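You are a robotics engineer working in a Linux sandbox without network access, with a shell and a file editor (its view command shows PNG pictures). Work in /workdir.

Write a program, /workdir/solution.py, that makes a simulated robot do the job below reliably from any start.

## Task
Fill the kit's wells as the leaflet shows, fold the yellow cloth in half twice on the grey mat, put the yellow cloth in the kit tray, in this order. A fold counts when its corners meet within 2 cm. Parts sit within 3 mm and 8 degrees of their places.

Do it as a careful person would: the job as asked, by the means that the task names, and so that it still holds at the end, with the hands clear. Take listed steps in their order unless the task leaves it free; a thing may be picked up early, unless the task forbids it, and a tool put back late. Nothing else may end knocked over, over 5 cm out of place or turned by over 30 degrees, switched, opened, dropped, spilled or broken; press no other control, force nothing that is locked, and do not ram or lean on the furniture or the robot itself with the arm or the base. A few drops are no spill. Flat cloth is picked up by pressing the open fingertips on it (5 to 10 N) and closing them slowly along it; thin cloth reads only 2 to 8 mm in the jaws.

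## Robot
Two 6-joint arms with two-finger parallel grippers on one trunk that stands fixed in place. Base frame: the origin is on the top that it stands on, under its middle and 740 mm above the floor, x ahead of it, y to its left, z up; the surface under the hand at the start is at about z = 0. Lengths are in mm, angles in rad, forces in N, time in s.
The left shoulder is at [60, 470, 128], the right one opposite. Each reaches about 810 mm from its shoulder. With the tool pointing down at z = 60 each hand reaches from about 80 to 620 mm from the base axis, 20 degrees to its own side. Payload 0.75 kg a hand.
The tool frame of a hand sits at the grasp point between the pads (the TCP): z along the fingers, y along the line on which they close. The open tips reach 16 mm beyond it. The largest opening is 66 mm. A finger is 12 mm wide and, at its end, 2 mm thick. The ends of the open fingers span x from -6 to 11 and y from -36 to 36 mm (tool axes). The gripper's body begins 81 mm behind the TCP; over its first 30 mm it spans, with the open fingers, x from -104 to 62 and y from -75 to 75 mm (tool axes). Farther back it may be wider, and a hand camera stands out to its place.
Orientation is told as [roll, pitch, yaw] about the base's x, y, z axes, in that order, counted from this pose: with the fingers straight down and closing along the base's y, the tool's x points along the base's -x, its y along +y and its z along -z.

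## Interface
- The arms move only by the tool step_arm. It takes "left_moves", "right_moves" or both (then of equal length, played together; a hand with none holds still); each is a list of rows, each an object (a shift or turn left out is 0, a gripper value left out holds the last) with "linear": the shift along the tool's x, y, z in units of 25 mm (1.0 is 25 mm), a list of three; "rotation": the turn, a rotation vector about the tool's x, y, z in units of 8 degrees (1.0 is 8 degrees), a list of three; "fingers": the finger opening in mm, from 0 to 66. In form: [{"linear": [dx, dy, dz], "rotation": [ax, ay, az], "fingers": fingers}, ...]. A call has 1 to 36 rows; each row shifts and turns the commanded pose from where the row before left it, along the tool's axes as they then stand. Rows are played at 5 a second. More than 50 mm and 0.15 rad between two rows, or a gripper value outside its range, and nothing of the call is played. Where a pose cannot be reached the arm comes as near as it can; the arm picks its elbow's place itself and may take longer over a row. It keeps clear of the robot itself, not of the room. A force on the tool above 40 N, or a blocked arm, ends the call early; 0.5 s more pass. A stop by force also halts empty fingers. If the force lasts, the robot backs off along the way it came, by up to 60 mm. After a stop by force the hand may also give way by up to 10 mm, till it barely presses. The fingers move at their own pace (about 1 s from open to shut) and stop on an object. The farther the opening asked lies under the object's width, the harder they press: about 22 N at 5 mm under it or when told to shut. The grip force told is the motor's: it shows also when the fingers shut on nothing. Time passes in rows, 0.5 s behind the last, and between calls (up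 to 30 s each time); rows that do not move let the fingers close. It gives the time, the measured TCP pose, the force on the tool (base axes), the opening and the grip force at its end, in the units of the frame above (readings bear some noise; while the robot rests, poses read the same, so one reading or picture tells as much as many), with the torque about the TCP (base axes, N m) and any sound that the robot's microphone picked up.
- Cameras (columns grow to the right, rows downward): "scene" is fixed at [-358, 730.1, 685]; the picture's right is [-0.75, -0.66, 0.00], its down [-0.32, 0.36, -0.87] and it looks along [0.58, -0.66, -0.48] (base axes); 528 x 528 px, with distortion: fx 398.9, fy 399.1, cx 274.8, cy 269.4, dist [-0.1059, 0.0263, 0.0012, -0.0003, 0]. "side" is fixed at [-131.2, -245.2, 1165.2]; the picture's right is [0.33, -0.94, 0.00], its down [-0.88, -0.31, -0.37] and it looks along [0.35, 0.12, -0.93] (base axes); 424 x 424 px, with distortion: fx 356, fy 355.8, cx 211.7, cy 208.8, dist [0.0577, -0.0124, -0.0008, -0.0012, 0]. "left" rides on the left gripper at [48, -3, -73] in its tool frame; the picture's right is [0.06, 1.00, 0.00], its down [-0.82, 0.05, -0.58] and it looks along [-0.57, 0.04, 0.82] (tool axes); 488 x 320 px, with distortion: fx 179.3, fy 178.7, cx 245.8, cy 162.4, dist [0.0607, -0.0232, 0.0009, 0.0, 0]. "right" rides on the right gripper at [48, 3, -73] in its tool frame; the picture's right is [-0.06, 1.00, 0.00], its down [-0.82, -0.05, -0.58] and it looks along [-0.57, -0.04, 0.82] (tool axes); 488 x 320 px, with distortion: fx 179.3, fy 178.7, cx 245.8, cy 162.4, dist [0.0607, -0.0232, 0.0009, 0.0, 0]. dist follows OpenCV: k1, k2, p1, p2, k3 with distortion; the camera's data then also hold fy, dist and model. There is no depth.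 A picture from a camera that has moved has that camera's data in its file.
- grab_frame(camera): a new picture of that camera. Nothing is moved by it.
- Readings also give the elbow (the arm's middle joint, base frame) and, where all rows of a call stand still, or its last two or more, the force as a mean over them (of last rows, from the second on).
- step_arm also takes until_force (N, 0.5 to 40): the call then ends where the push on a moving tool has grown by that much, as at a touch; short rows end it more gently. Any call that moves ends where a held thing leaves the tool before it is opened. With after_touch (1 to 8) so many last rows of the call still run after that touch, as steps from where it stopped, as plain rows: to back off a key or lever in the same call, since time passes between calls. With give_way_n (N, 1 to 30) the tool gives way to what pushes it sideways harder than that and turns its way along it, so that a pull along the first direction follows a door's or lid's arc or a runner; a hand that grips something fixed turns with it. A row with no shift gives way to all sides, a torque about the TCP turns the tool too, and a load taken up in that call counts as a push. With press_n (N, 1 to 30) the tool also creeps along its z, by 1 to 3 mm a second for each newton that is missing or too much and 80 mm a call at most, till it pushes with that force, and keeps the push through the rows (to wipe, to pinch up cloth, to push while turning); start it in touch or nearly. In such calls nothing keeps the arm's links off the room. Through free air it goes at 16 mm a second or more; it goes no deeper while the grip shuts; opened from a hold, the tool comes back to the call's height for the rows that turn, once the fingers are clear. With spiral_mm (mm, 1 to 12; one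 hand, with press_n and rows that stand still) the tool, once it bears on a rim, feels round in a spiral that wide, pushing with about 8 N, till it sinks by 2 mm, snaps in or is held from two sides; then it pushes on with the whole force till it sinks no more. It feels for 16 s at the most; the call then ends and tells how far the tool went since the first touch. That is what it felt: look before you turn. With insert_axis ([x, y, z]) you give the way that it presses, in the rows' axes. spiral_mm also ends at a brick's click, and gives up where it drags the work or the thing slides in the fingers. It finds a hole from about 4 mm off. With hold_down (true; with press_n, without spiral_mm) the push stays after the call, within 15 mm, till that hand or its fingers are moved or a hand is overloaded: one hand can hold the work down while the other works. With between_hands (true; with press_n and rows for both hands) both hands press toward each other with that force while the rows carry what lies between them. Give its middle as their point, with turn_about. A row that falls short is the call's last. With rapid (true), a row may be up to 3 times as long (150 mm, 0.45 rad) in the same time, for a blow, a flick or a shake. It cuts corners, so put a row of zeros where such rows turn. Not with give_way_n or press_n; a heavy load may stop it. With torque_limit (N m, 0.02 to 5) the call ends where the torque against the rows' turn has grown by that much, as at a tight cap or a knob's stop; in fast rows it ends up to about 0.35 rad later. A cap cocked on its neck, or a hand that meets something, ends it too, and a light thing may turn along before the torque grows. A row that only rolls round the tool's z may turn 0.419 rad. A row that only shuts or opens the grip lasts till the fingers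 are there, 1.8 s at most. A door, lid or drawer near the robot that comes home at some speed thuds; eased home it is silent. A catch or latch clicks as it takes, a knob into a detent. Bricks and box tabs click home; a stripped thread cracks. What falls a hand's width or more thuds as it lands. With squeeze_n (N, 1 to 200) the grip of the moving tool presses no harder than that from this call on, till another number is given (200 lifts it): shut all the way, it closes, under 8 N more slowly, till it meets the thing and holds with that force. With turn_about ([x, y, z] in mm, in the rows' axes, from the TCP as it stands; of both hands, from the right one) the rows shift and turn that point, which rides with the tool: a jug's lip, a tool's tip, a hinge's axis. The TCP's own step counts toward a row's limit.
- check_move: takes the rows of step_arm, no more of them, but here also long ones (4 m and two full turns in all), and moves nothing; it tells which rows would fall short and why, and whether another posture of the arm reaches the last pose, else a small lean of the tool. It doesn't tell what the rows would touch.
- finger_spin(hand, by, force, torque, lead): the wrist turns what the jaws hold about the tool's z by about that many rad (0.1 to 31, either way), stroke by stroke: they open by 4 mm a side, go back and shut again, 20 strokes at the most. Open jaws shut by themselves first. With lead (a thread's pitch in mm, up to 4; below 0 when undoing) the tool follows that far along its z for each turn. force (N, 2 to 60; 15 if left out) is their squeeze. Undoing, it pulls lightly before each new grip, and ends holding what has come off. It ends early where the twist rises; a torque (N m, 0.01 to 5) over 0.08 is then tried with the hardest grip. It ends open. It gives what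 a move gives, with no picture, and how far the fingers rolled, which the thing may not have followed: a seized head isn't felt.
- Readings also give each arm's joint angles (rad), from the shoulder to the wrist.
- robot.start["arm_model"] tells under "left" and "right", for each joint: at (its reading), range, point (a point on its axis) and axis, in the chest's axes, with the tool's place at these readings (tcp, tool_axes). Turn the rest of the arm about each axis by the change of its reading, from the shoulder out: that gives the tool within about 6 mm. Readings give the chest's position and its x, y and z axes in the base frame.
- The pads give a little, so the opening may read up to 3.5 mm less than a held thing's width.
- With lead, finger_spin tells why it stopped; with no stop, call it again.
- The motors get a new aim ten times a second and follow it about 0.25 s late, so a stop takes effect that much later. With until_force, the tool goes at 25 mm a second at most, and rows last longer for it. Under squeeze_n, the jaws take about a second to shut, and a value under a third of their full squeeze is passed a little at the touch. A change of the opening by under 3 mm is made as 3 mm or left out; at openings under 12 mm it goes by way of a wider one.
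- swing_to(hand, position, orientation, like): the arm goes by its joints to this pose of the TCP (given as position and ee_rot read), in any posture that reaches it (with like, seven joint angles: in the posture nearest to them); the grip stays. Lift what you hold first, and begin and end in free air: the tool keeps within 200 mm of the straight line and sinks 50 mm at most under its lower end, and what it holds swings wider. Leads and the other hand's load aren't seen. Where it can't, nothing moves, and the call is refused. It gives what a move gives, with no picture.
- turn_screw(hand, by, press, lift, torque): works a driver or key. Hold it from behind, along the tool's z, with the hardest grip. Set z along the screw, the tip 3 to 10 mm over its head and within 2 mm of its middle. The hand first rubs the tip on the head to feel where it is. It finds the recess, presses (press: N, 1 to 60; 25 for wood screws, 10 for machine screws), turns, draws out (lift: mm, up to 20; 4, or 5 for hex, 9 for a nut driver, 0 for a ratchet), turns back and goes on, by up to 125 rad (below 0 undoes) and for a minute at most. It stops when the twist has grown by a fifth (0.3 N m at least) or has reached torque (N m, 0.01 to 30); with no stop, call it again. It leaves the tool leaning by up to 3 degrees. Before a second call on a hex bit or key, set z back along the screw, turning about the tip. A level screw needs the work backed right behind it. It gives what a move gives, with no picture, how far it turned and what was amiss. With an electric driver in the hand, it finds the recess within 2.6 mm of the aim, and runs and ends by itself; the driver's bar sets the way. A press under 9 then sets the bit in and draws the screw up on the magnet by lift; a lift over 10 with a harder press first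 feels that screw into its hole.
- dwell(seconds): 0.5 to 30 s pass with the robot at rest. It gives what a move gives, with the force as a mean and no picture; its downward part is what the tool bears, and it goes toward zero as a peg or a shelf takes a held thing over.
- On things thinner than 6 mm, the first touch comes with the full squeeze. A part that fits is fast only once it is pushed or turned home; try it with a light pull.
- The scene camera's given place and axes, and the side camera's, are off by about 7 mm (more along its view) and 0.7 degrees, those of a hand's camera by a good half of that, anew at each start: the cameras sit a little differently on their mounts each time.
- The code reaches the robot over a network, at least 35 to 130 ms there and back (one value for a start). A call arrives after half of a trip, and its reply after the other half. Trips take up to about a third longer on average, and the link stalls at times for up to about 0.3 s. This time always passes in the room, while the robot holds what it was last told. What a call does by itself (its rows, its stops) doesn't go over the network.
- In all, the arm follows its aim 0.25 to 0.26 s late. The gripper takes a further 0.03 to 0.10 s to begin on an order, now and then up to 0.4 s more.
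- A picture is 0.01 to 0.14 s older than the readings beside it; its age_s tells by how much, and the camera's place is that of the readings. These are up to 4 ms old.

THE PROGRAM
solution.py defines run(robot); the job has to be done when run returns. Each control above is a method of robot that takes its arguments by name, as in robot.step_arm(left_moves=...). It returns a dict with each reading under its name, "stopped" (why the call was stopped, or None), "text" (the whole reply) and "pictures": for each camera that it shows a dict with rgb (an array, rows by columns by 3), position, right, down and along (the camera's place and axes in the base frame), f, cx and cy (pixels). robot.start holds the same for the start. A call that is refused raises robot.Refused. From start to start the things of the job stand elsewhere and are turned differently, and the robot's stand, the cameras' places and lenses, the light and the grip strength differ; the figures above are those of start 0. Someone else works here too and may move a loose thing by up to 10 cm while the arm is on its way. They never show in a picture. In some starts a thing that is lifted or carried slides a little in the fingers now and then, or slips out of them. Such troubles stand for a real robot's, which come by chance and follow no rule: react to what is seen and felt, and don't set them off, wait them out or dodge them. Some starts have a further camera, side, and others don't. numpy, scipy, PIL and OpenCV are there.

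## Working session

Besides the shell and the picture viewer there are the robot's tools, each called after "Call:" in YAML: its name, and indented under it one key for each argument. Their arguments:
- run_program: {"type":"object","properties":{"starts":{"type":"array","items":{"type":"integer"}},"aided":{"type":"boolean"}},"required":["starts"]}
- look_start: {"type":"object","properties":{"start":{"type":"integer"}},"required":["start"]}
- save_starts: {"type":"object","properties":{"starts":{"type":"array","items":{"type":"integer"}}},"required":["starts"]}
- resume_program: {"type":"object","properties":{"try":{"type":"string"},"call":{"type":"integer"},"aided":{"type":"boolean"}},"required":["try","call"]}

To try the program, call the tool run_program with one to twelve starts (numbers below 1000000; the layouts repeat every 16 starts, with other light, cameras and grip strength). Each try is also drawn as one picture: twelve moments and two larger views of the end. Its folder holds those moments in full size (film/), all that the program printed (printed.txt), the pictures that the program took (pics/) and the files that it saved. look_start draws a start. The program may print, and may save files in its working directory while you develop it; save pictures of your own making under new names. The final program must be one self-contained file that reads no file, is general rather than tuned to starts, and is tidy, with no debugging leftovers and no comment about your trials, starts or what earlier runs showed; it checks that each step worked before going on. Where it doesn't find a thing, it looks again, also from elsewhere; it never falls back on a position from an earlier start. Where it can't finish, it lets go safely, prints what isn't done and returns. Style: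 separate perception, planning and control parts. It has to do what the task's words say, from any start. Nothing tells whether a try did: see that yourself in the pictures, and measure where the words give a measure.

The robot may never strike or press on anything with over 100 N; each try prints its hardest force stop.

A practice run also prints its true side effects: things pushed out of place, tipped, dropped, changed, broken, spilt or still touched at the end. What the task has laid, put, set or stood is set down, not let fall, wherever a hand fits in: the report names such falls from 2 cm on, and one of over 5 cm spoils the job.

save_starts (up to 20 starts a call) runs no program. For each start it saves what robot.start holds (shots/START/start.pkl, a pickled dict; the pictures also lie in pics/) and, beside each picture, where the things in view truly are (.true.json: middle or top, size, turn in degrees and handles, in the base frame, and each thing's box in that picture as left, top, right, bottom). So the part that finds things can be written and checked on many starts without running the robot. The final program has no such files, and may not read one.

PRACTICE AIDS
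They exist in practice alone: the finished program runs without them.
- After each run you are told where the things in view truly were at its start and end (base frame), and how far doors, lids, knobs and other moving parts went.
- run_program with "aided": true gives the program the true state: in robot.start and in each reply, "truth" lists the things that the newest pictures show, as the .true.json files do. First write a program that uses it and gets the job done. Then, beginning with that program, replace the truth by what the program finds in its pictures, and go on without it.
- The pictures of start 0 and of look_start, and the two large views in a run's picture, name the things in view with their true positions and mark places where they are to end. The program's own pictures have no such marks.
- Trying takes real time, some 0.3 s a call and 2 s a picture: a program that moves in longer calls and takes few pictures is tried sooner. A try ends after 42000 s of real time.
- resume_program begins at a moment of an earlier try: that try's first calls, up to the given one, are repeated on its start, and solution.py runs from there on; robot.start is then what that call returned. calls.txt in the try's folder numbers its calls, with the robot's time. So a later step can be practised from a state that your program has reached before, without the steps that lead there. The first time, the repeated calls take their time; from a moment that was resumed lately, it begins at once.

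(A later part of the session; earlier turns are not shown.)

```bash
cd /workdir && cat /tmp/st2.py; python3 /tmp/st2.py 2>&1 | tail -80 | cut -c1-200; sed -n 95,167p src/45_find_cloth.py
```

```text
import re,glob,sys
import numpy as np
rows=[]
for f in sorted(glob.glob('/workdir/runs/0[345]*_start*/log.txt')):
    run=f.split('/')[-2]
    if int(run[:3])<39: continue
    z=None; first=None
    for l in open(f):
        if 'RESULT first fold' in l: first=eval(re.search(r'pairs (\[.*?\])',l).group(1))[:2]
        if '] second fold pinch' in l:
            m=re.search(r'\]\] (\[\[.*?\]\]) (\[.*?\]) ([\d.]+)',l)
            if m: tips=eval(m.group(1)); z=(tips[0][2],tips[1][2],eval(m.group(2)))
        if 'RESULT second fold' in l and z:
            p=eval(re.search(r'pairs (\[.*?\])',l).group(1)); rows.append((run,first,z,p[-1],l.split('| seen')[1].strip())); z=None
for r in rows:
    if int(r[0][:3])>=42 and not 46<=int(r[0][:3])<=58: print(*r)
042_start175 [3, 10] (16, 18, [6.2, 4.8]) 10 25 [147, 148, 150, 152] 1.9 1.6 ok
042_start176 [4, 8] (11, 19, [4.5, 3.0]) 19 25 [147, 149, 151, 152] 1.2 2.9 ok
042_start177 [3, 5] (12, 14, [4.8, 3.7]) 20 25 [145, 150, 151, 155] 2.6 5.9 ok
042_start178 [2, 3] (14, 15, [4.5, 2.2]) 29 25 [145, 148, 151, 167] 6.7 9.1 not
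042_start179 [6, 7] (11, 20, [10.5, 4.7]) 29 26 [144, 149, 158, 166] 7.5 12.7 not
042_start179 [5, 9] (15, 25, [5.5, 3.1]) 13 25 [148, 152, 152, 155] 3.5 3.7 ok
042_start180 [2, 8] (11, 16, [8.8, 3.2]) 95 29 [141, 144, 167, 182] 18.9 38.3 not
042_start180 [5, 13] (14, 14, [4.7, 3.4]) 24 25 [146, 151, 151, 155] 2.0 7.0 ok
042_start181 [6, 17] (13, 24, [5.3, 4.1]) 55 27 [145, 148, 170, 177] 11.2 17.2 not
042_start181 [6, 8] (15, 23, [4.1, 3.2]) 16 25 [148, 151, 153, 153] 1.9 3.2 ok
042_start182 [3, 5] (11, 15, [4.8, 4.4]) 21 26 [150, 151, 152, 158] 2.7 7.3 ok
042_start183 [5, 9] (11, 17, [5.0, 4.3]) 16 25 [146, 151, 152, 153] 2.4 4.0 ok
042_start184 [2, 2] (16, 24, [4.7, 4.2]) 7 25 [149, 150, 150, 153] 1.4 1.6 ok
042_start185 [4, 14] (12, 24, [5.3, 3.1]) 22 25 [146, 150, 151, 151] 3.3 3.0 ok
042_start186 [2, 2] (14, 16, [6.0, 4.8]) 7 25 [147, 150, 150, 153] 2.8 3.1 ok
043_start187 [6, 9] (11, 19, [3.4, 1.8]) 12 25 [150, 151, 154, 154] 3.0 4.8 ok
043_start188 [5, 7] (12, 19, [4.0, 3.5]) 19 26 [145, 151, 152, 162] 3.4 7.8 ok
043_start189 [3, 6] (11, 18, [4.4, 4.8]) 14 25 [147, 150, 151, 154] 1.7 3.1 ok
043_start190 [8, 15] (12, 18, [4.4, 2.4]) 25 26 [142, 153, 159, 164] 7.2 12.9 not
043_start192 [9, 11] (14, 25, [4.8, 3.4]) 16 26 [144, 154, 157, 159] 5.0 7.8 not
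043_start193 [7, 8] (14, 15, [3.9, 5.1]) 21 25 [147, 147, 151, 160] 3.7 6.0 ok
043_start194 [3, 5] (11, 20, [8.7, 4.2]) 119 31 [134, 142, 177, 210] 26.9 47.2 not
043_start195 [5, 8] (10, 16, [4.8, 2.3]) 15 25 [149, 149, 153, 153] 1.9 10.0 not
043_start196 [5, 9] (13, 20, [8.5, 4.5]) 133 30 [138, 142, 173, 195] 24.2 40.2 not
043_start197 [2, 5] (11, 21, [4.6, 4.2]) 16 25 [146, 150, 150, 154] 3.3 2.7 ok
043_start198 [5, 8] (11, 23, [4.8, 3.7]) 18 25 [148, 148, 152, 156] 1.2 3.6 ok
044_start199 [4, 7] (14, 17, [4.5, 4.8]) 19 26 [148, 153, 156, 163] 3.8 9.3 not
044_start200 [2, 4] (13, 18, [4.2, 5.2]) 52 27 [141, 145, 156, 190] 13.3 16.6 not
044_start201 [5, 10] (13, 17, [8.2, 4.4]) 132 30 [134, 144, 178, 202] 28.6 44.4 not
044_start203 [7, 7] (11, 16, [4.3, 4.3]) 46 26 [145, 146, 167, 170] 11.3 18.8 not
044_start205 [4, 9] (16, 21, [4.2, 4.6]) 26 26 [149, 151, 152, 166] 4.1 8.6 not
044_start206 [7, 11] (12, 14, [3.9, 3.9]) 18 25 [148, 149, 151, 154] 1.9 6.5 ok
044_start207 [4, 9] (11, 17, [5.2, 4.4]) 36 26 [148, 149, 152, 166] 3.4 8.6 not
044_start208 [3, 9] (13, 16, [2.0, 2.0]) 203 32 [135, 149, 189, 265] 36.3 21.3 not
044_start209 [4, 5] (13, 20, [8.6, 1.8]) 39 26 [139, 151, 156, 181] 9.4 15.4 not
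044_start210 [3, 4] (10, 15, [4.4, 3.9]) 16 25 [145, 148, 151, 154] 2.8 2.5 ok
059_start228 [7, 7] (16, 18, [4.7, 3.4]) 12 25 [149, 151, 152, 153] 2.4 3.2 ok
059_start229 [2, 4] (14, 20, [3.9, 3.0]) 39 26 [144, 152, 160, 163] 6.2 14.0 not
059_start230 [7, 8] (16, 20, [4.8, 4.4]) 13 26 [147, 152, 153, 159] 3.2 7.5 not
059_start230 [5, 7] (13, 21, [4.4, 3.3]) 15 25 [149, 151, 152, 153] 1.7 4.3 ok
059_start231 [4, 6] (15, 17, [4.7, 3.5]) 14 25 [150, 152, 152, 152] 1.8 3.7 ok
059_start232 [3, 7] (15, 15, [4.5, 3.2]) 18 25 [146, 151, 153, 154] 4.4 4.9 ok
059_start233 [4, 5] (15, 14, [9.0, 3.1]) 89 28 [139, 142, 167, 181] 18.2 35.0 not
059_start233 [6, 11] (11, 23, [4.3, 3.1]) 33 26 [145, 151, 156, 163] 4.4 12.6 not
059_start234 [6, 9] (17, 15, [4.9, 3.6]) 12 25 [147, 149, 152, 153] 2.5 3.0 ok
059_start235 [5, 5] (16, 21, [5.0, 2.9]) 12 25 [147, 151, 152, 153] 1.6 3.9 ok
059_start236 [2, 3] (14, 20, [5.6, 5.0]) 10 25 [148, 153, 153, 154] 2.0 5.9 not
059_start236 [9, 10] (14, 15, [4.0, 3.3]) 14 25 [146, 150, 153, 153] 2.1 4.4 ok
059_start237 [2, 6] (18, 18, [4.2, 4.6]) 10 25 [145, 150, 151, 153] 3.3 4.8 ok
059_start238 [6, 10] (15, 23, [4.9, 3.2]) 17 26 [146, 150, 156, 160] 4.0 7.9 not
059_start238 [10, 21] (14, 19, [4.4, 3.4]) 21 25 [150, 152, 152, 152] 2.3 4.3 ok
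059_start239 [6, 8] (16, 18, [3.8, 4.8]) 15 25 [147, 149, 151, 158] 2.1 4.0 ok
        return middles, ways, angle, abs(np.cross(arms - middles[:, None], ways[:, None])[..., 2]).mean()

    def sharp_corner(self, place):
        middles, ways, angle, crooked = self.arms_at(place, 4, 27)
        blunt = abs(np.cross(self.points[place] - middles, ways)[:, 2]).mean()
        merit = np.exp(-((angle - 88 * DEG) / (30 * DEG)) ** 2 - (crooked / 0.8) ** 2 - (blunt / 3.5) ** 2)
        return Corner(self.points[place], unit(ways.sum(0)), merit, place)

    def blunt_corner(self, place):
        middles, ways, angle, crooked = self.arms_at(place, 30, 90)
        if abs(angle - 88 * DEG) > 45 * DEG:
            return self.sharp_corner(place)
        tip = middles[0] + ways[0] * np.cross(middles[1] - middles[0], ways[1])[2] / np.sin(angle)
        merit = 0.6 * np.exp(-((angle - 85 * DEG) / (30 * DEG)) ** 2 - (crooked / 2) ** 2 - (norm(self.points - tip).min() / 25) ** 2)
        return Corner(tip, unit(ways.sum(0)), merit, place) if merit > 0.1 else self.sharp_corner(place)

    def edge(self, first, second):
        """The outline from one corner on to another."""
        return np.r_[[first.tip], self.along(first.place, np.arange(30, (second.place - first.place) % len(self.points) - 29)), [second.tip]]

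    def foothold(self, tip, inner, gap):
        """The place nearest to a corner at which both fingertips, open by gap along inner, stand on the cloth; None if there is none."""
        axes = np.array([inner, np.cross(Z, inner)])
        steps = grid(np.arange(10, 75, 1.5), np.arange(-54, 55, 1.5))
        feet = np.r_[[(-gap / 2 - 7, 0)], grid([-gap / 2, gap / 2], [-13, 13])] @ axes
        steps = steps[self.at(self.mask, tip + steps[:, None] @ axes + feet).all(1)]
        return tip + steps[(abs(steps) @ [2.5, 1]).argmin()] @ axes if len(steps) else None

    def side_line(self, start, end):
        """The straight line, in homogeneous form, that fits the outline between two of its corners."""
        x, y, _ = placed(*start[:2], bearing(end - start)).inverse()(self.points).T
        near = self.points[(abs(y) < 25) & (x > 15) & (x < norm(end - start) - 15)]
        along_x, along_y, x, y = cv2.fitLine(np.float32(np.r_[near, [start, end]][:, :2]), cv2.DIST_HUBER, 0, 0.01, 0.001).ravel().astype(float)
        return np.cross([x, y, 1], [along_x, along_y, 0])

    def quad(self, way):
        """The points in which the lines of the four sides meet, anticlockwise, the first side running most nearly in this way."""
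        turn = cv2.minAreaRect(self.points[:, :2].astype(np.float32))[2] * DEG
        tips = self.points[(self.points @ heading(turn + (np.arange(4) + 0.5) * np.pi / 2).T).argmax(0)]
        lines = np.array([self.side_line(*ends) for ends in zip(tips, np.roll(tips, -1, 0))])
        meets = np.cross(np.roll(lines, 1, 0), lines)
        tips = np.nan_to_num(meets / (meets[:, 2:] + 1e-9)) * [1, 1, 0]
        return np.roll(tips, -(unit(np.roll(tips, -1, 0) - tips) @ way).argmax(), 0)

    def long_way(self, toward):
        """The way in which the quad's longer sides run, the one of the two that leads more toward another."""
        tips = self.quad(X)
        along = unit(max(tips[[1, 2]].sum(0) - tips[[0, 3]].sum(0), tips[[2, 3]].sum(0) - tips[[0, 1]].sum(0), key=norm))
        return along * np.sign(along @ toward)

    def shape(self):
        """The lengths of the quad's sides from the shortest up, how far its corners are from square, and how far the outline strays from it."""
        tips = self.quad(X)
        sides = np.roll(tips, -1, 0) - tips
        beyond = np.cross(self.points[:, None] - tips, unit(sides))[..., 2]
        return np.sort(norm(sides)), np.arcsin(abs((unit(sides) * np.roll(unit(sides), 1, 0)).sum(1)).max()), abs(beyond.max(1)).max()

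    def has_form(self, form, slack=0.0):
        """Whether the outline is that of the cloth lying in this form, to within some slack."""
        sides, skew, stray = self.shape()
        least, most, most_skew, most_stray = FORMS[form]
        return (sides > np.subtract(least, slack)).all() and (sides < most).all() and skew < (most_skew + slack / 4) * DEG and stray < most_stray + slack

    def lies_in_bay(self, tray):
        x, y, _ = tray.inverse()(self.points).T
        return -TRAY_RIM[0] < x.min() and x.max() < FOAM_FRONT + 8 and abs(y).max() < TRAY_RIM[1]

    def has_moved(self, view):
        """Whether a view shows bare table well inside the outline."""
        inside = np.argwhere(cv2.erode(self.mask, np.ones((21, 21)))[::4, ::4])[:, ::-1] * 4
        values, seen = view.lookup(view.yellowness, view.project(self.origin + np.c_[inside, np.zeros(len(inside))]))
        LOG("bare", seen.sum(), (values[seen] < 0.12).sum())
        return (values[seen] < 0.12).sum() > 25 + 0.03 * seen.sum()
```

```bash
cd /workdir && cat src/82_kit.py; sed -n '/BENCH in air blower/,/BENCH in dust brush/p' runs/060_start236/log.txt | cut -c1-220
```

```text
# ======================================================================================
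# The job: filling the wells
# ======================================================================================

class Kit(Worker):
    """Puts the parts into their wells with the right hand."""

    def __init__(self, driver, scene):
        super().__init__(driver, scene, "right")

    def fill(self):
        self.driver.move({"left": PARKS["left"]})
        for part in PARTS:
            if part not in self.scene.parts:
                self.find(part, [])
        for part in PARTS:
            self.put_in(part)
            self.scene.seated.append(part)
        self.travel(PARKS["right"], FULL_GAP)

    def put_in(self, part):
        """Takes a part into its well; if it is lost on the way it is looked for, and stood up if it has fallen."""
        for _ in range(10):
            seating = plan_seating(self.hand.arm, self.scene, part)
            transfer = seating or plan_righting(self.hand.arm, self.scene, part)
            hold = transfer and self.pick(transfer)
            if not transfer:
                self.roll(plan_rolling(self.hand.arm, self.scene, part))
            elif not hold:
                self.scene.missed.append(transfer.origin * transfer.grip)
            elif not seating:
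                self.set_down(transfer.part, hold, transfer.goal)
            elif self.seat(seating, hold):
                return
            moved = transfer.part if transfer else part
            self.find(moved, [at_height(self.scene.parts.pop(moved).p, 0)])
            if self.scene.is_seated(part):
                return
        raise Unfinished(f"the {part.name} doesn't go into its well")

    def seat(self, seating, hold):
        """Inserts the held part, or else puts it back if it is still in the fingers; tells whether it is in its well."""
        part, origin = seating.part, self.scene.parts[seating.part]
        try:
            self.insert(part, hold, self.scene.tray.inverse() * seating.goal)
        except Hindered as reason:
            LOG("HINDERED", part.name, reason, self.hand.gap)
            if self.hand.holds:
                self.set_down(part, hold, origin)
            return False
        return True

    def roll(self, stroke):
        above = stroke[0].shifted(14 * Z)
        LOG("roll", stroke[0](TIP), stroke[1](TIP), stroke[0].R[:, 2] * 100)
        if not (self.travel(above, 0) or self.move(above, speed=50)):
            self.driver.settle({"right": above}, tolerance=1.2, upright=1)
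            self.move(stroke, speed=35)

    def find(self, part, likely):
        """Looks for a part at the likely spots, then all over the table with less asked of its fit, and from close by if it has fallen."""
        self.load = np.zeros((0, 3))
        self.move(Pose(at_height(self.hand.goal.p, max(self.hand.goal.p[2], 140)), self.hand.goal.R), speed=120)
        views = []
        for spots, least in [(likely, 0.38)] * len(likely) + [(SEARCH_SPOTS[:2], 0.33), (SEARCH_SPOTS[2:], 0.28)]:
            views += self.look_round(spots)
            pose = search_lost_part(views, part, self.scene, least)
            if pose and pose.leans:
                views += self.look_round([at_height(pose(part.mark_middle), 0)], close=True)
                pose = search_lost_part(views, part, self.scene, least)
            LOG("again", part.name, pose and (pose.p, round(pose.tilt / DEG), round(bearing(pose.R[:, 2]) / DEG)))
            if pose:
                self.scene.parts[part] = pose
                return self.check_tray()
        raise Unfinished(f"the {part.name} isn't found anywhere")

    def check_tray(self):
        """Looks whether the tray is where it was, and else finds it anew."""
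        self.travel(PARKS["right"], FULL_GAP)
        views, known = [self.driver.look("right")], self.scene.tray
        tray = fit_tray([without_parts(views[0], self.scene)], known)
        if tray and norm(tray.p - known.p) < 4:
            return
        self.driver.swing(self.scene, "left", PARKS["left"], FULL_GAP)
        for spots in ([known.p], SEARCH_SPOTS[:3], SEARCH_SPOTS[3:]):
            views += self.look_round(spots)
            guess = find_tray(views)
            tray = fit_tray(sorted(views, key=lambda view: norm(view.pose.p - guess.p))[:3], guess, spread=15)
            if tray:
                self.scene.set_tray(tray)
                return self.travel(PARKS["right"], FULL_GAP)
        raise Unfinished("the tray can't be found")

    def aim_at(self, part, grip):
        """Looks at the part, and gives the tool's pose for a grip on it where it is now; None if it is gone."""
        known = self.scene.parts[part]
        pose = fit_resting_part([self.driver.look("right")], part, known) or (known if known.leans else None)
        if pose is None:
            return None
        LOG("aim", part.name, pose.p - known.p, rotation_vector(pose.R @ known.R.T) / DEG)
        self.scene.parts[part] = pose
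        return pose * grip

    def pick(self, transfer):
        """Grasps a part; gives its pose in the tool frame, or None."""
        part = transfer.part
        self.scene.parts[part] = transfer.origin
        self.travel((transfer.origin * transfer.grip).shifted((part.height - part.grip_height + 20) * Z), transfer.gap)
        grasp = self.aim_at(part, transfer.grip)
        if grasp is None:
            return None
        self.driver.settle({"right": grasp.shifted((self.hand.goal.p[2] - grasp.p[2]) * Z)}, tolerance=2.5)
        if self.move(grasp, speed=70):
            return None
        grasp = self.aim_at(part, transfer.grip)
        if grasp is None:
            return None
        self.driver.settle({"right": grasp}, tolerance=1.1)
        hold = self.hand.pose.inverse() * self.scene.parts[part]
        self.driver.grip({"right": 0})
        LOG("gripped", self.hand.gap, hold(part.grip_height * Z))
        if abs(self.hand.gap + 3 - 2 * part.radius_at(part.grip_height)) > 9:
            self.driver.grip({"right": transfer.gap})
            return None
        return hold.shifted(-hold(part.grip_height * Z)[1] * Y)

    def set_down(self, part, hold, place):
        """Sets the held part down in a place, feeling for the table since it may have slid in the fingers."""
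        grasp, slide = place * hold.inverse(), (part.height - part.grip_height) * Z
        self.load = hold(np.r_[part.hull, part.hull - slide])
        self.move(self.hand.goal.shifted(40 * Z), speed=60)
        for _ in range(2):
            if self.hand.holds and not self.travel(grasp.shifted(slide), without=[part]):
                break
        for _ in range(2):
            if self.hand.holds:
                self.move(grasp.shifted(-2 * Z), speed=22, until_force=6)
        self.scene.parts[part] = self.hand.pose * hold
        self.driver.grip({"right": open_gap(part)})

    def insert(self, part, hold, seat):
        """Carries the held part to its seat, given in the tray's frame, and lets go there."""
        scene, hand = self.scene, self.hand
        above = seat.shifted((FOAM_TOP + 13 - TRAY_FLOOR) * Z)
        lookout = above.shifted(-66 * X * (part.mark == "black"))
        self.load = hold(part.rings(np.linspace(0, part.height, 6)))
        route = lowest_route(hand.arm, scene, hand.goal.shifted(8 * Z), scene.tray * above * hold.inverse(),
                             np.r_[hand_points(hand.gap), self.load], 10, [part])
        stopped = self.move(route[0], speed=60) or self.move(route[1:] + [scene.tray * lookout * hold.inverse()], speed=130)
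        for _ in range(8):
            scene.parts[part] = hand.pose * hold
            if stopped not in (None, OUT_OF_REACH) or not hand.holds:
                raise Hindered("the part has slipped or met something")
            hold = self.line_up(part, hold, above)
            self.lower(scene.tray * seat * hold.inverse())
            foot = (scene.tray * seat).inverse()((hand.pose * hold).p)
            LOG("down", foot, hand.force, hand.gap)
            if foot[2] < 11:
                return self.release(part, scene.tray * seat)
            stopped = self.move([scene.tray * pose * hold.inverse() for pose in (above, lookout)], speed=40)
        raise Hindered("the part jams")

    def line_up(self, part, hold, above):
        """Measures the held part and the tray, and sets the part's foot over its well; gives how it is held."""
        view = self.driver.look("right")
        seen = fit_held_part(view, part, self.hand.pose, hold)
        if seen is None:
            raise Hindered("the part isn't seen in the fingers")
        LOG("held", seen.p - hold.p, rotation_vector(seen.R @ hold.R.T) / DEG, self.hand.gap)
        self.scene.parts[part] = self.hand.pose * seen
        tray = fit_tray([without_parts(view, self.scene)], self.scene.tray)
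        if tray is None:
            raise Hindered("the tray isn't where it was")
        self.scene.set_tray(tray)
        goal = tray * above * seen.inverse()
        if norm(goal.p - self.hand.pose.p) > 4:
            self.move(goal, speed=70)
        self.driver.settle({"right": goal}, seen.p, 1.2, 2)
        LOG("lined", self.hand.pose(seen.p) - goal(seen.p))
        return seen

    def lower(self, seated):
        """Lowers the held part into its well, in steps that are each aimed anew till it is at the rim."""
        rim = FOAM_TOP - TRAY_FLOOR
        for height in (rim + 8, rim + 4):
            self.hand.accept()
            self.move(seated.shifted(height * Z), speed=20)
        self.hand.accept()
        self.move([seated.shifted((rim + 1) * Z), seated.shifted(-6 * Z)], speed=22, until_force=5)

    def release(self, part, seat):
        """Lets go of a part in its well, and looks whether it stands there."""
        self.driver.grip({"right": release_gap(part)})
        self.load = np.zeros((0, 3))
        self.scene.parts[part] = seat
        self.move(self.hand.goal.shifted((part.height - part.grip_height + 22) * Z), speed=100)
        if not (is_seen_at([self.driver.look("right")], part, seat) or is_seen_at(self.look_round([at_height(seat.p, 0)]), part, seat)):
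            raise Hindered("the part isn't seen in its well")
[135 292s] BENCH in air blower
[137 298s] aim dust brush [0.2 0.9 0. ] [ 0.  0. -0.]
[140 301s] aim dust brush [0.3 0.5 0. ] [0. 0. 0.]
[143 304s] gripped 20.1 [ 3.8 -0.1 10. ]
[146 308s] held [-1.  -0.3  1.1] [ 0.7 -0.2  0. ] 20.1
[146 308s] tray fit 39 [-0.8 -0.3  0. ]
[147 310s] lined [-0.8 -0.2 -0. ]
[150 313s] down [ 0.2 -0.8 22.8] [ 1.1  2.6 -2.4] 20.1
[152 314s] held [-3.  -1.2  0. ] [ 0.4 -1.8 -0. ] 20.1
[152 314s] tray fit 39 [1.1 0.1 0. ]
[154 316s] lined [ 0.7 -1.  -1. ]
[157 319s] down [-1.1 -0.8 20.8] [ 0.5  0.4 -3. ] 20.1
[159 321s] held [10.4 -0.3  5.5] [0.  9.4 0. ] 20.1
[159 321s] tray fit 40 [-0.   0.4  0. ]
[162 324s] lined [-0.2  0.3  0.2]
[165 328s] down [-1.6  1.3 17. ] [-0.4  1.8 -1. ] 20.1
[167 329s] held [ 1.  -1.4  0.8] [1.2 1.3 0. ] 20.1
[167 329s] tray fit 47 [-0.1 -0.   0. ]
[170 332s] lined [ 1.2 -0.2  2.1]
[173 336s] down [-3.6 -0.8 15.7] [ 0.8  2.3 -1.7] 20.1
[175 337s] held [ 7.  -1.6  1.6] [1.3 1.6 0. ] 20.1
[175 337s] tray fit 51 [-0.1  0.   0. ]
[178 340s] lined [0.7 0.3 0.6]
[181 345s] down [-1.7 -2.3 13.6] [ 1.4  3.7 -1.2] 20.1
[183 346s] held [9.  0.7 0. ] [0.5 4.9 0. ] 20.1
[183 346s] tray fit 44 [-0.   0.1  0. ]
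[186 349s] lined [-0.2 -2.   0.3]
[189 354s] down [ 1.8 -3.1  3.1] [ 1.  -0.9 -4.5] 20.1
[192 356s] seen dust brush 0.78 9
[192 356s] BENCH in dust brush
```

```bash
cd /workdir && cat /tmp/v1.py; grep -n "grab" runs/060_start236/calls.txt | sed -n 30,70p | cut -c1-100 | tr '\n' ';'; grep -n "def is_seen_at" -A22 src/40_find_parts.py; cat src/20_parts.py
```

```text
import sys; sys.path.insert(0,'/workdir/dev')
from an import *
run=sys.argv[1]; L=load(run); ids=[int(a) for a in sys.argv[4:]]
ims=[];lab=[]
for i in ids:
    c=L['calls'][i]
    if c['name']!='grab_frame': print(i,c['name']); continue
    cam=c['kw']['camera']; im=c['reply']['pictures'][cam]['rgb']
    if cam=='scene': im=cv2.resize(im[170:330,170:414],None,fx=2,fy=2,interpolation=cv2.INTER_CUBIC)
    ims.append(im); lab.append(f'{i} {cam}')
sheet(ims,int(sys.argv[2]),scale=float(sys.argv[3]),labels=lab)
73:73 141.3 s grab_frame;75:75 144.5 s grab_frame;77:77 147.7 s grab_frame;79:79 153.1 s grab_frame;81:81 156.2 s grab_frame;83:83 158.5 s grab_frame;85:85 161.6 s grab_frame;87:87 195.0 s grab_frame;89:89 198.6 s grab_frame;91:91 202.4 s grab_frame;94:94 230.0 s grab_frame;96:96 237.6 s grab_frame;98:98 239.9 s grab_frame;112:112 262.2 s grab_frame;114:114 265.2 s grab_frame;116:116 267.4 s grab_frame;118:118 270.3 s grab_frame;121:121 273.8 s grab_frame;128:128 282.7 s grab_frame;135:135 292.4 s grab_frame;137:137 298.5 s grab_frame;140:140 301.4 s grab_frame;146:146 308.6 s grab_frame;152:152 314.2 s grab_frame;159:159 320.8 s grab_frame;167:167 329.4 s grab_frame;175:175 337.4 s grab_frame;183:183 346.3 s grab_frame;192:192 356.1 s grab_frame;194:194 361.9 s grab_frame;197:197 365.1 s grab_frame;201:201 370.0 s grab_frame;206:206 375.1 s grab_frame;215:215 385.1 s grab_frame;217:217 388.2 s grab_frame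;220:220 390.9 s grab_frame;230:230 409.1 s grab_frame;232:232 412.1 s grab_frame;234:234 421.2 s grab_frame;236:236 424.9 s grab_frame;238:238 428.6 s grab_frame;73:def is_seen_at(views, part, seat):
74-    """Whether the views show the part standing out of its well."""
75-    share, count = shows_colours(views, part, seat, FOAM_TOP)
76-    LOG("seen", part.name, round(share, 2), count)
77-    return count >= 5 and share > 0.5
78-
79-
80-def fit_part(views, part, place, spread, axes):
81-    """The pose place(x) of a part by its edges, from x = 0 or from where on a grid its colours fit; None if not there."""
82-    options = grid(*axes)
83-    scores = part_likeness(views, part, [place(x) for x in options]) - 0.01 * norm(options / spread)
84-    fits = []
85-    for start, weight in ((0, 1.15), (options[scores.argmax()], 1)):
86-        pose, agreeing = track(views, part_sighter(part), lambda x: place(start + x), spread, (5, 3, 2))
87-        share, count = shows_colours(views, part, pose)
88-        if agreeing >= 15 and count >= 5 and share > 0.55:
89-            fits.append((weight * agreeing * share, pose))
90-    return max(fits, key=lambda fit: fit[0])[1] if fits else None
91-
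92-
93-def fit_resting_part(views, part, pose, reach=12):
94-    shifts = np.arange(-reach, reach + 1, 2.0)
95-    return fit_part(views, part, on_table(pose), [6, 6, 0.01 + 0.05 * pose.tilt], (shifts, shifts, [0]))


@dataclass(eq=False)
class Part:
    """A round part of the kit and its well.

    The profile runs from the foot up: height, radius, and the colour of the band below that height.
    The mark is the colour by which the part is found.
    """
    name: str
    well_y: float
    well_radius: float
    grip_height: float
    mark: str
    profile: list

    def __post_init__(self):
        self.heights, self.radii = np.array([ring[:2] for ring in self.profile], float).T
        self.height, self.radius = self.heights[-1], self.radii.max()
        self.well = Pose([WELLS_X, self.well_y, TRAY_FLOOR])
        self.mark_middle = np.mean([z for z in np.arange(self.height) if self.colour_at(z) == self.mark]) * Z
        self.hull = self.rings(self.heights)

    def radius_at(self, z):
        return np.interp(z, self.heights, self.radii, left=0, right=0)

    def colour_at(self, z):
        return self.profile[np.clip(np.searchsorted(self.heights, z), 1, len(self.profile) - 1)][2]

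    def rings(self, heights, spokes=12, beyond=0.0):
        """Points round the part at these heights, on its surface or so far beyond it."""
        z, angle = grid(heights, np.arange(spokes) * 2 * np.pi / spokes).T
        return (self.radius_at(z)[:, None] + beyond) * heading(angle) + z[:, None] * Z

    def is_clear(self, points, eye, reaches, room):
        """Whether the line from each point toward the eye stays that much outside the part at these reaches."""
        line = points[:, None] + unit(eye - points)[:, None] * reaches[:, None]
        inside = (line[..., 2] > 0) & (line[..., 2] < self.height)
        return ~(inside & (norm(line[..., :2]) < self.radius_at(line[..., 2]) + room)).any(1)


# In the order of the leaflet's steps.
PARTS = [
    Part("swab tube", -57.6, 13.73, 62, "purple",
         [(0, 12.1, "pale"), (1, 13.1, "pale"), (71.7, 13.1, "pale"), (83.5, 13.1, "purple")]),
    Part("air blower", -9.6, 19.85, 38, "black",
         [(0, 16.1, "black"), (3.5, 17, "black"), (7.5, 17.9, "black"), (12.3, 18.7, "black"), (18, 19.1, "black"),
          (23.6, 19.2, "black"), (29.3, 18.8, "black"), (35, 18, "black"), (40.7, 16.6, "black"), (45.4, 15, "black"),
          (50.2, 12.7, "black"), (54, 10.1, "black"), (57.8, 6.1, "black"), (65.5, 6.1, "steel"), (69.5, 3, "steel"),
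          (97.3, 1.5, "steel")]),
    Part("dust brush", -99.4, 11.16, 41, "red",
         [(0, 9, "red"), (1, 10, "red"), (37.6, 10, "red"), (50.4, 9.5, "steel"), (69, 11.7, "black")]),
    Part("spray bottle", 98.6, 17.28, 52, "green",
         [(0, 15.6, "pale"), (1, 16.6, "pale"), (65.3, 16.6, "pale"), (76.7, 10.5, "pale"), (99.5, 10.5, "green")]),
    Part("putty jar", 45.4, 22.95, 37, "orange",
         [(0, 21, "rust"), (1, 22, "rust"), (8.6, 22, "rust"), (30, 22, "pale"), (44.7, 22, "orange")]),
]
```

View /workdir/runs/060_start236/film.png

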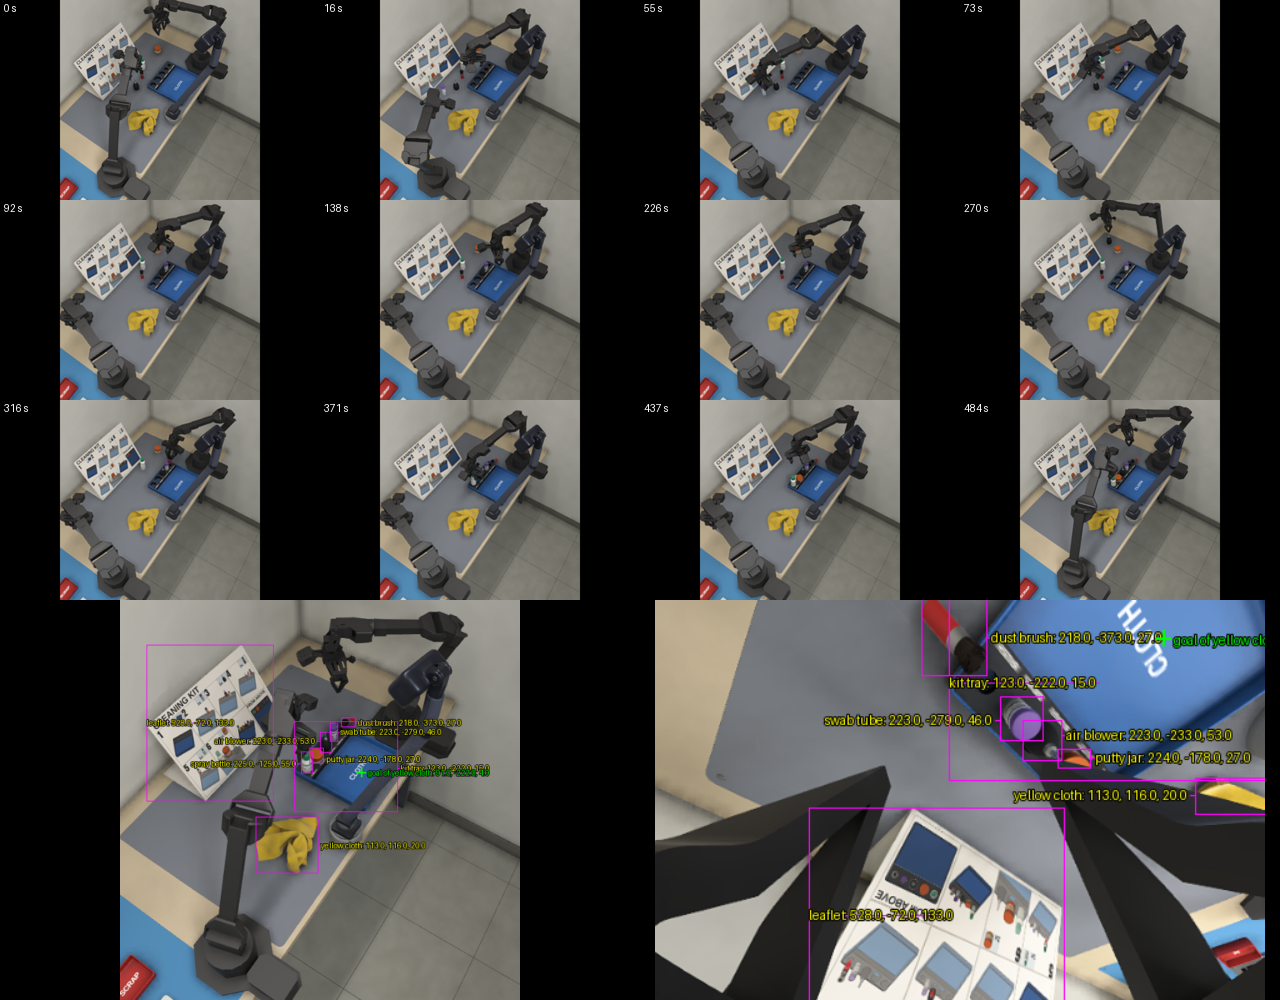

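```bash
cd /workdir && python3 /tmp/v1.py 060_start236 3 1.0 140 146 152 159 167 175 183 192 194; sed -n 1,72p src/40_find_parts.py; sed -n 96,125p src/40_find_parts.py
```

```text
# ======================================================================================
# Perception: the kit's parts
# ======================================================================================

def part_edges(part, eye):
    """The outline and the rims of a part that show from a point in its frame."""
    heights, radii = np.r_[0, part.heights, part.height], np.r_[0, part.radii, 0]
    colours = ["foot"] + [ring[2] for ring in part.profile[1:]] + ["top"]
    normals = unit(np.c_[np.diff(heights), -np.diff(radii)])
    facing, distance, edges = bearing(eye), max(norm(eye[:2]), 1e-6), []
    needed = radii[:-1] * normals[:, 0] + (heights[:-1] - eye[2]) * normals[:, 1]
    angles = (np.arange(24) + 0.5) * np.pi / 12
    in_front = distance * normals[:, :1] * np.cos(angles) > needed[:, None]
    for band in range(1, len(normals)):
        z, radius, (out, up) = heights[band], radii[band], normals[band]
        marked = radius > 8 and colours[band - 1] != colours[band]
        ring = Edge.circle(z * Z, radius, facing + angles[(in_front[band - 1] != in_front[band]) | (marked & in_front[band])])
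        middle = normals[band - 1] + normals[band]
        edges.append(Edge(ring.points, ring.along, middle[0] * ring.outward + middle[1] * Z))
        length = heights[band + 1] - z
        if length > 7 and abs(needed[band]) < distance * out:
            for side in heading(facing + np.array([1, -1]) * np.arccos(needed[band] / (distance * out))):
                foot, head = radius * side + z * Z, radii[band + 1] * side + heights[band + 1] * Z
                edges.append(Edge.line(foot + 2 * unit(head - foot), head - 2 * unit(head - foot), out * side + up * Z, int(1 + length / 5)))
    edge = Edge.joined(edges)
    shown = part.is_clear(edge.points, eye, np.arange(1.0, 110, 2), -0.3)
    return Edge(edge.points[shown], edge.along[shown], edge.outward[shown])


def part_sighter(part):
    return lambda view, camera, reach: sight(view, camera, part_edges(part, camera.p), view.rgb, reach, 14)


def part_template(part, eye):
    """The coloured spots of a part that show from a point in its frame, and spots just beside them."""
    heights = np.arange(3, part.height - 2, 4)
    top = np.r_[[part.height * Z], part.rings([part.height], 8, -0.4 * part.radii[-1])]
    template = []
    for colour in sorted({ring[2] for ring in part.profile} & set(COLOURS)):
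        own = [z for z in heights if part.colour_at(z) == colour]
        on = np.r_[part.rings(own), top[:len(top) * (part.colour_at(part.height) == colour)]]
        beside = np.r_[part.rings(own[::2], 16, 4), part.rings([max(own) + 2], 16, 4)]
        template += [(colour, on[part.is_clear(on, eye, np.arange(4.0, 110, 3), 1.2)]),
                     ("not " + colour, beside[part.is_clear(beside, eye, np.arange(-110.0, 110, 3), 2)])]
    return template


def part_likeness(views, part, poses, by_edges=False):
    """For each of some poses close together, how well the views agree with it: by its colours, and also by its edges if asked."""
    origins, turns = np.array([pose.p for pose in poses]), np.array([pose.R.T for pose in poses])
    weights = {part.mark: 0.65, "not " + part.mark: 0.35, "edge": 1.5}
    total = np.zeros(len(poses))
    for view in views:
        eye = poses[len(poses) // 2].inverse()(view.pose.p)
        for colour, points in part_template(part, eye) + ([("edge", part_edges(part, eye).points)] if by_edges else []):
            weight = weights.get(colour, 0.105 if colour.startswith("not") else 0.195) / max(len(points), 1)
            total += weight * likeness(view, [(colour, points)], lambda points: points @ turns + origins[:, None])
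    return total


def shows_colours(views, part, pose, above=0.0):
    """The share of the part's coloured spots in sight above a height that have their colour, and the count of those in sight."""
    agree = []
    for view in views:
        for colour, points in part_template(part, pose.inverse()(view.pose.p))[::2]:
            values, seen = view.lookup(view.colour(colour), view.project(pose(points)))
            agree.extend(values[seen & (pose(points)[:, 2] > above)] > 0)
    return np.sum(agree) / max(len(agree), 1), len(agree)




def fit_held_part(view, part, tool, hold):
    """The pose of a part in the tool frame; it may have slid in the fingers or swung about them."""
    def place(x):
        return tool * Pose(PAD).nudged(np.r_[x, 0]) * Pose(-PAD) * hold

    view = copy.copy(view)
    view.hide_fingers(tool.inverse() * view.pose, 2, PAD[0])
    pose = fit_part([view], part, place, [1.5, 1, 2, 0.02, 0.05],
                    (np.arange(-6, 7, 2), [-1.5, 0, 1.5], np.arange(-6, 19, 3), [0], np.arange(-18, 19, 3) * DEG))
    return pose and tool.inverse() * pose


def without_parts(view, scene):
    """Marks the parts as hiding what lies behind them in a view, and gives the view."""
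    for part, pose in scene.parts.items():
        view.hide(pose(part.hull))
    return view


def search_part(views, part, scene):
    """Looks for a standing part all over the table and in the tray's bay; None if it isn't found."""
    heights = [z for z in np.arange(part.height - 1, 8, -6) if part.colour_at(z) == part.mark][:5]
    template = [(part.mark, np.r_[np.outer(heights, Z), part.rings(heights[:1], 4, -0.5 * part.radius_at(heights[0]))]),
                ("not " + part.mark, part.rings(heights[-1:], 6, 16))]
    places = grid(np.arange(20, 640, 6), np.arange(-620, 400, 6), [0])
    places = places[room_for(scene, places[:, None] + 6 * Z, without=PARTS) > 5]
    scores = likeness_on_table(views, template, places)
    for _ in range(4):
```

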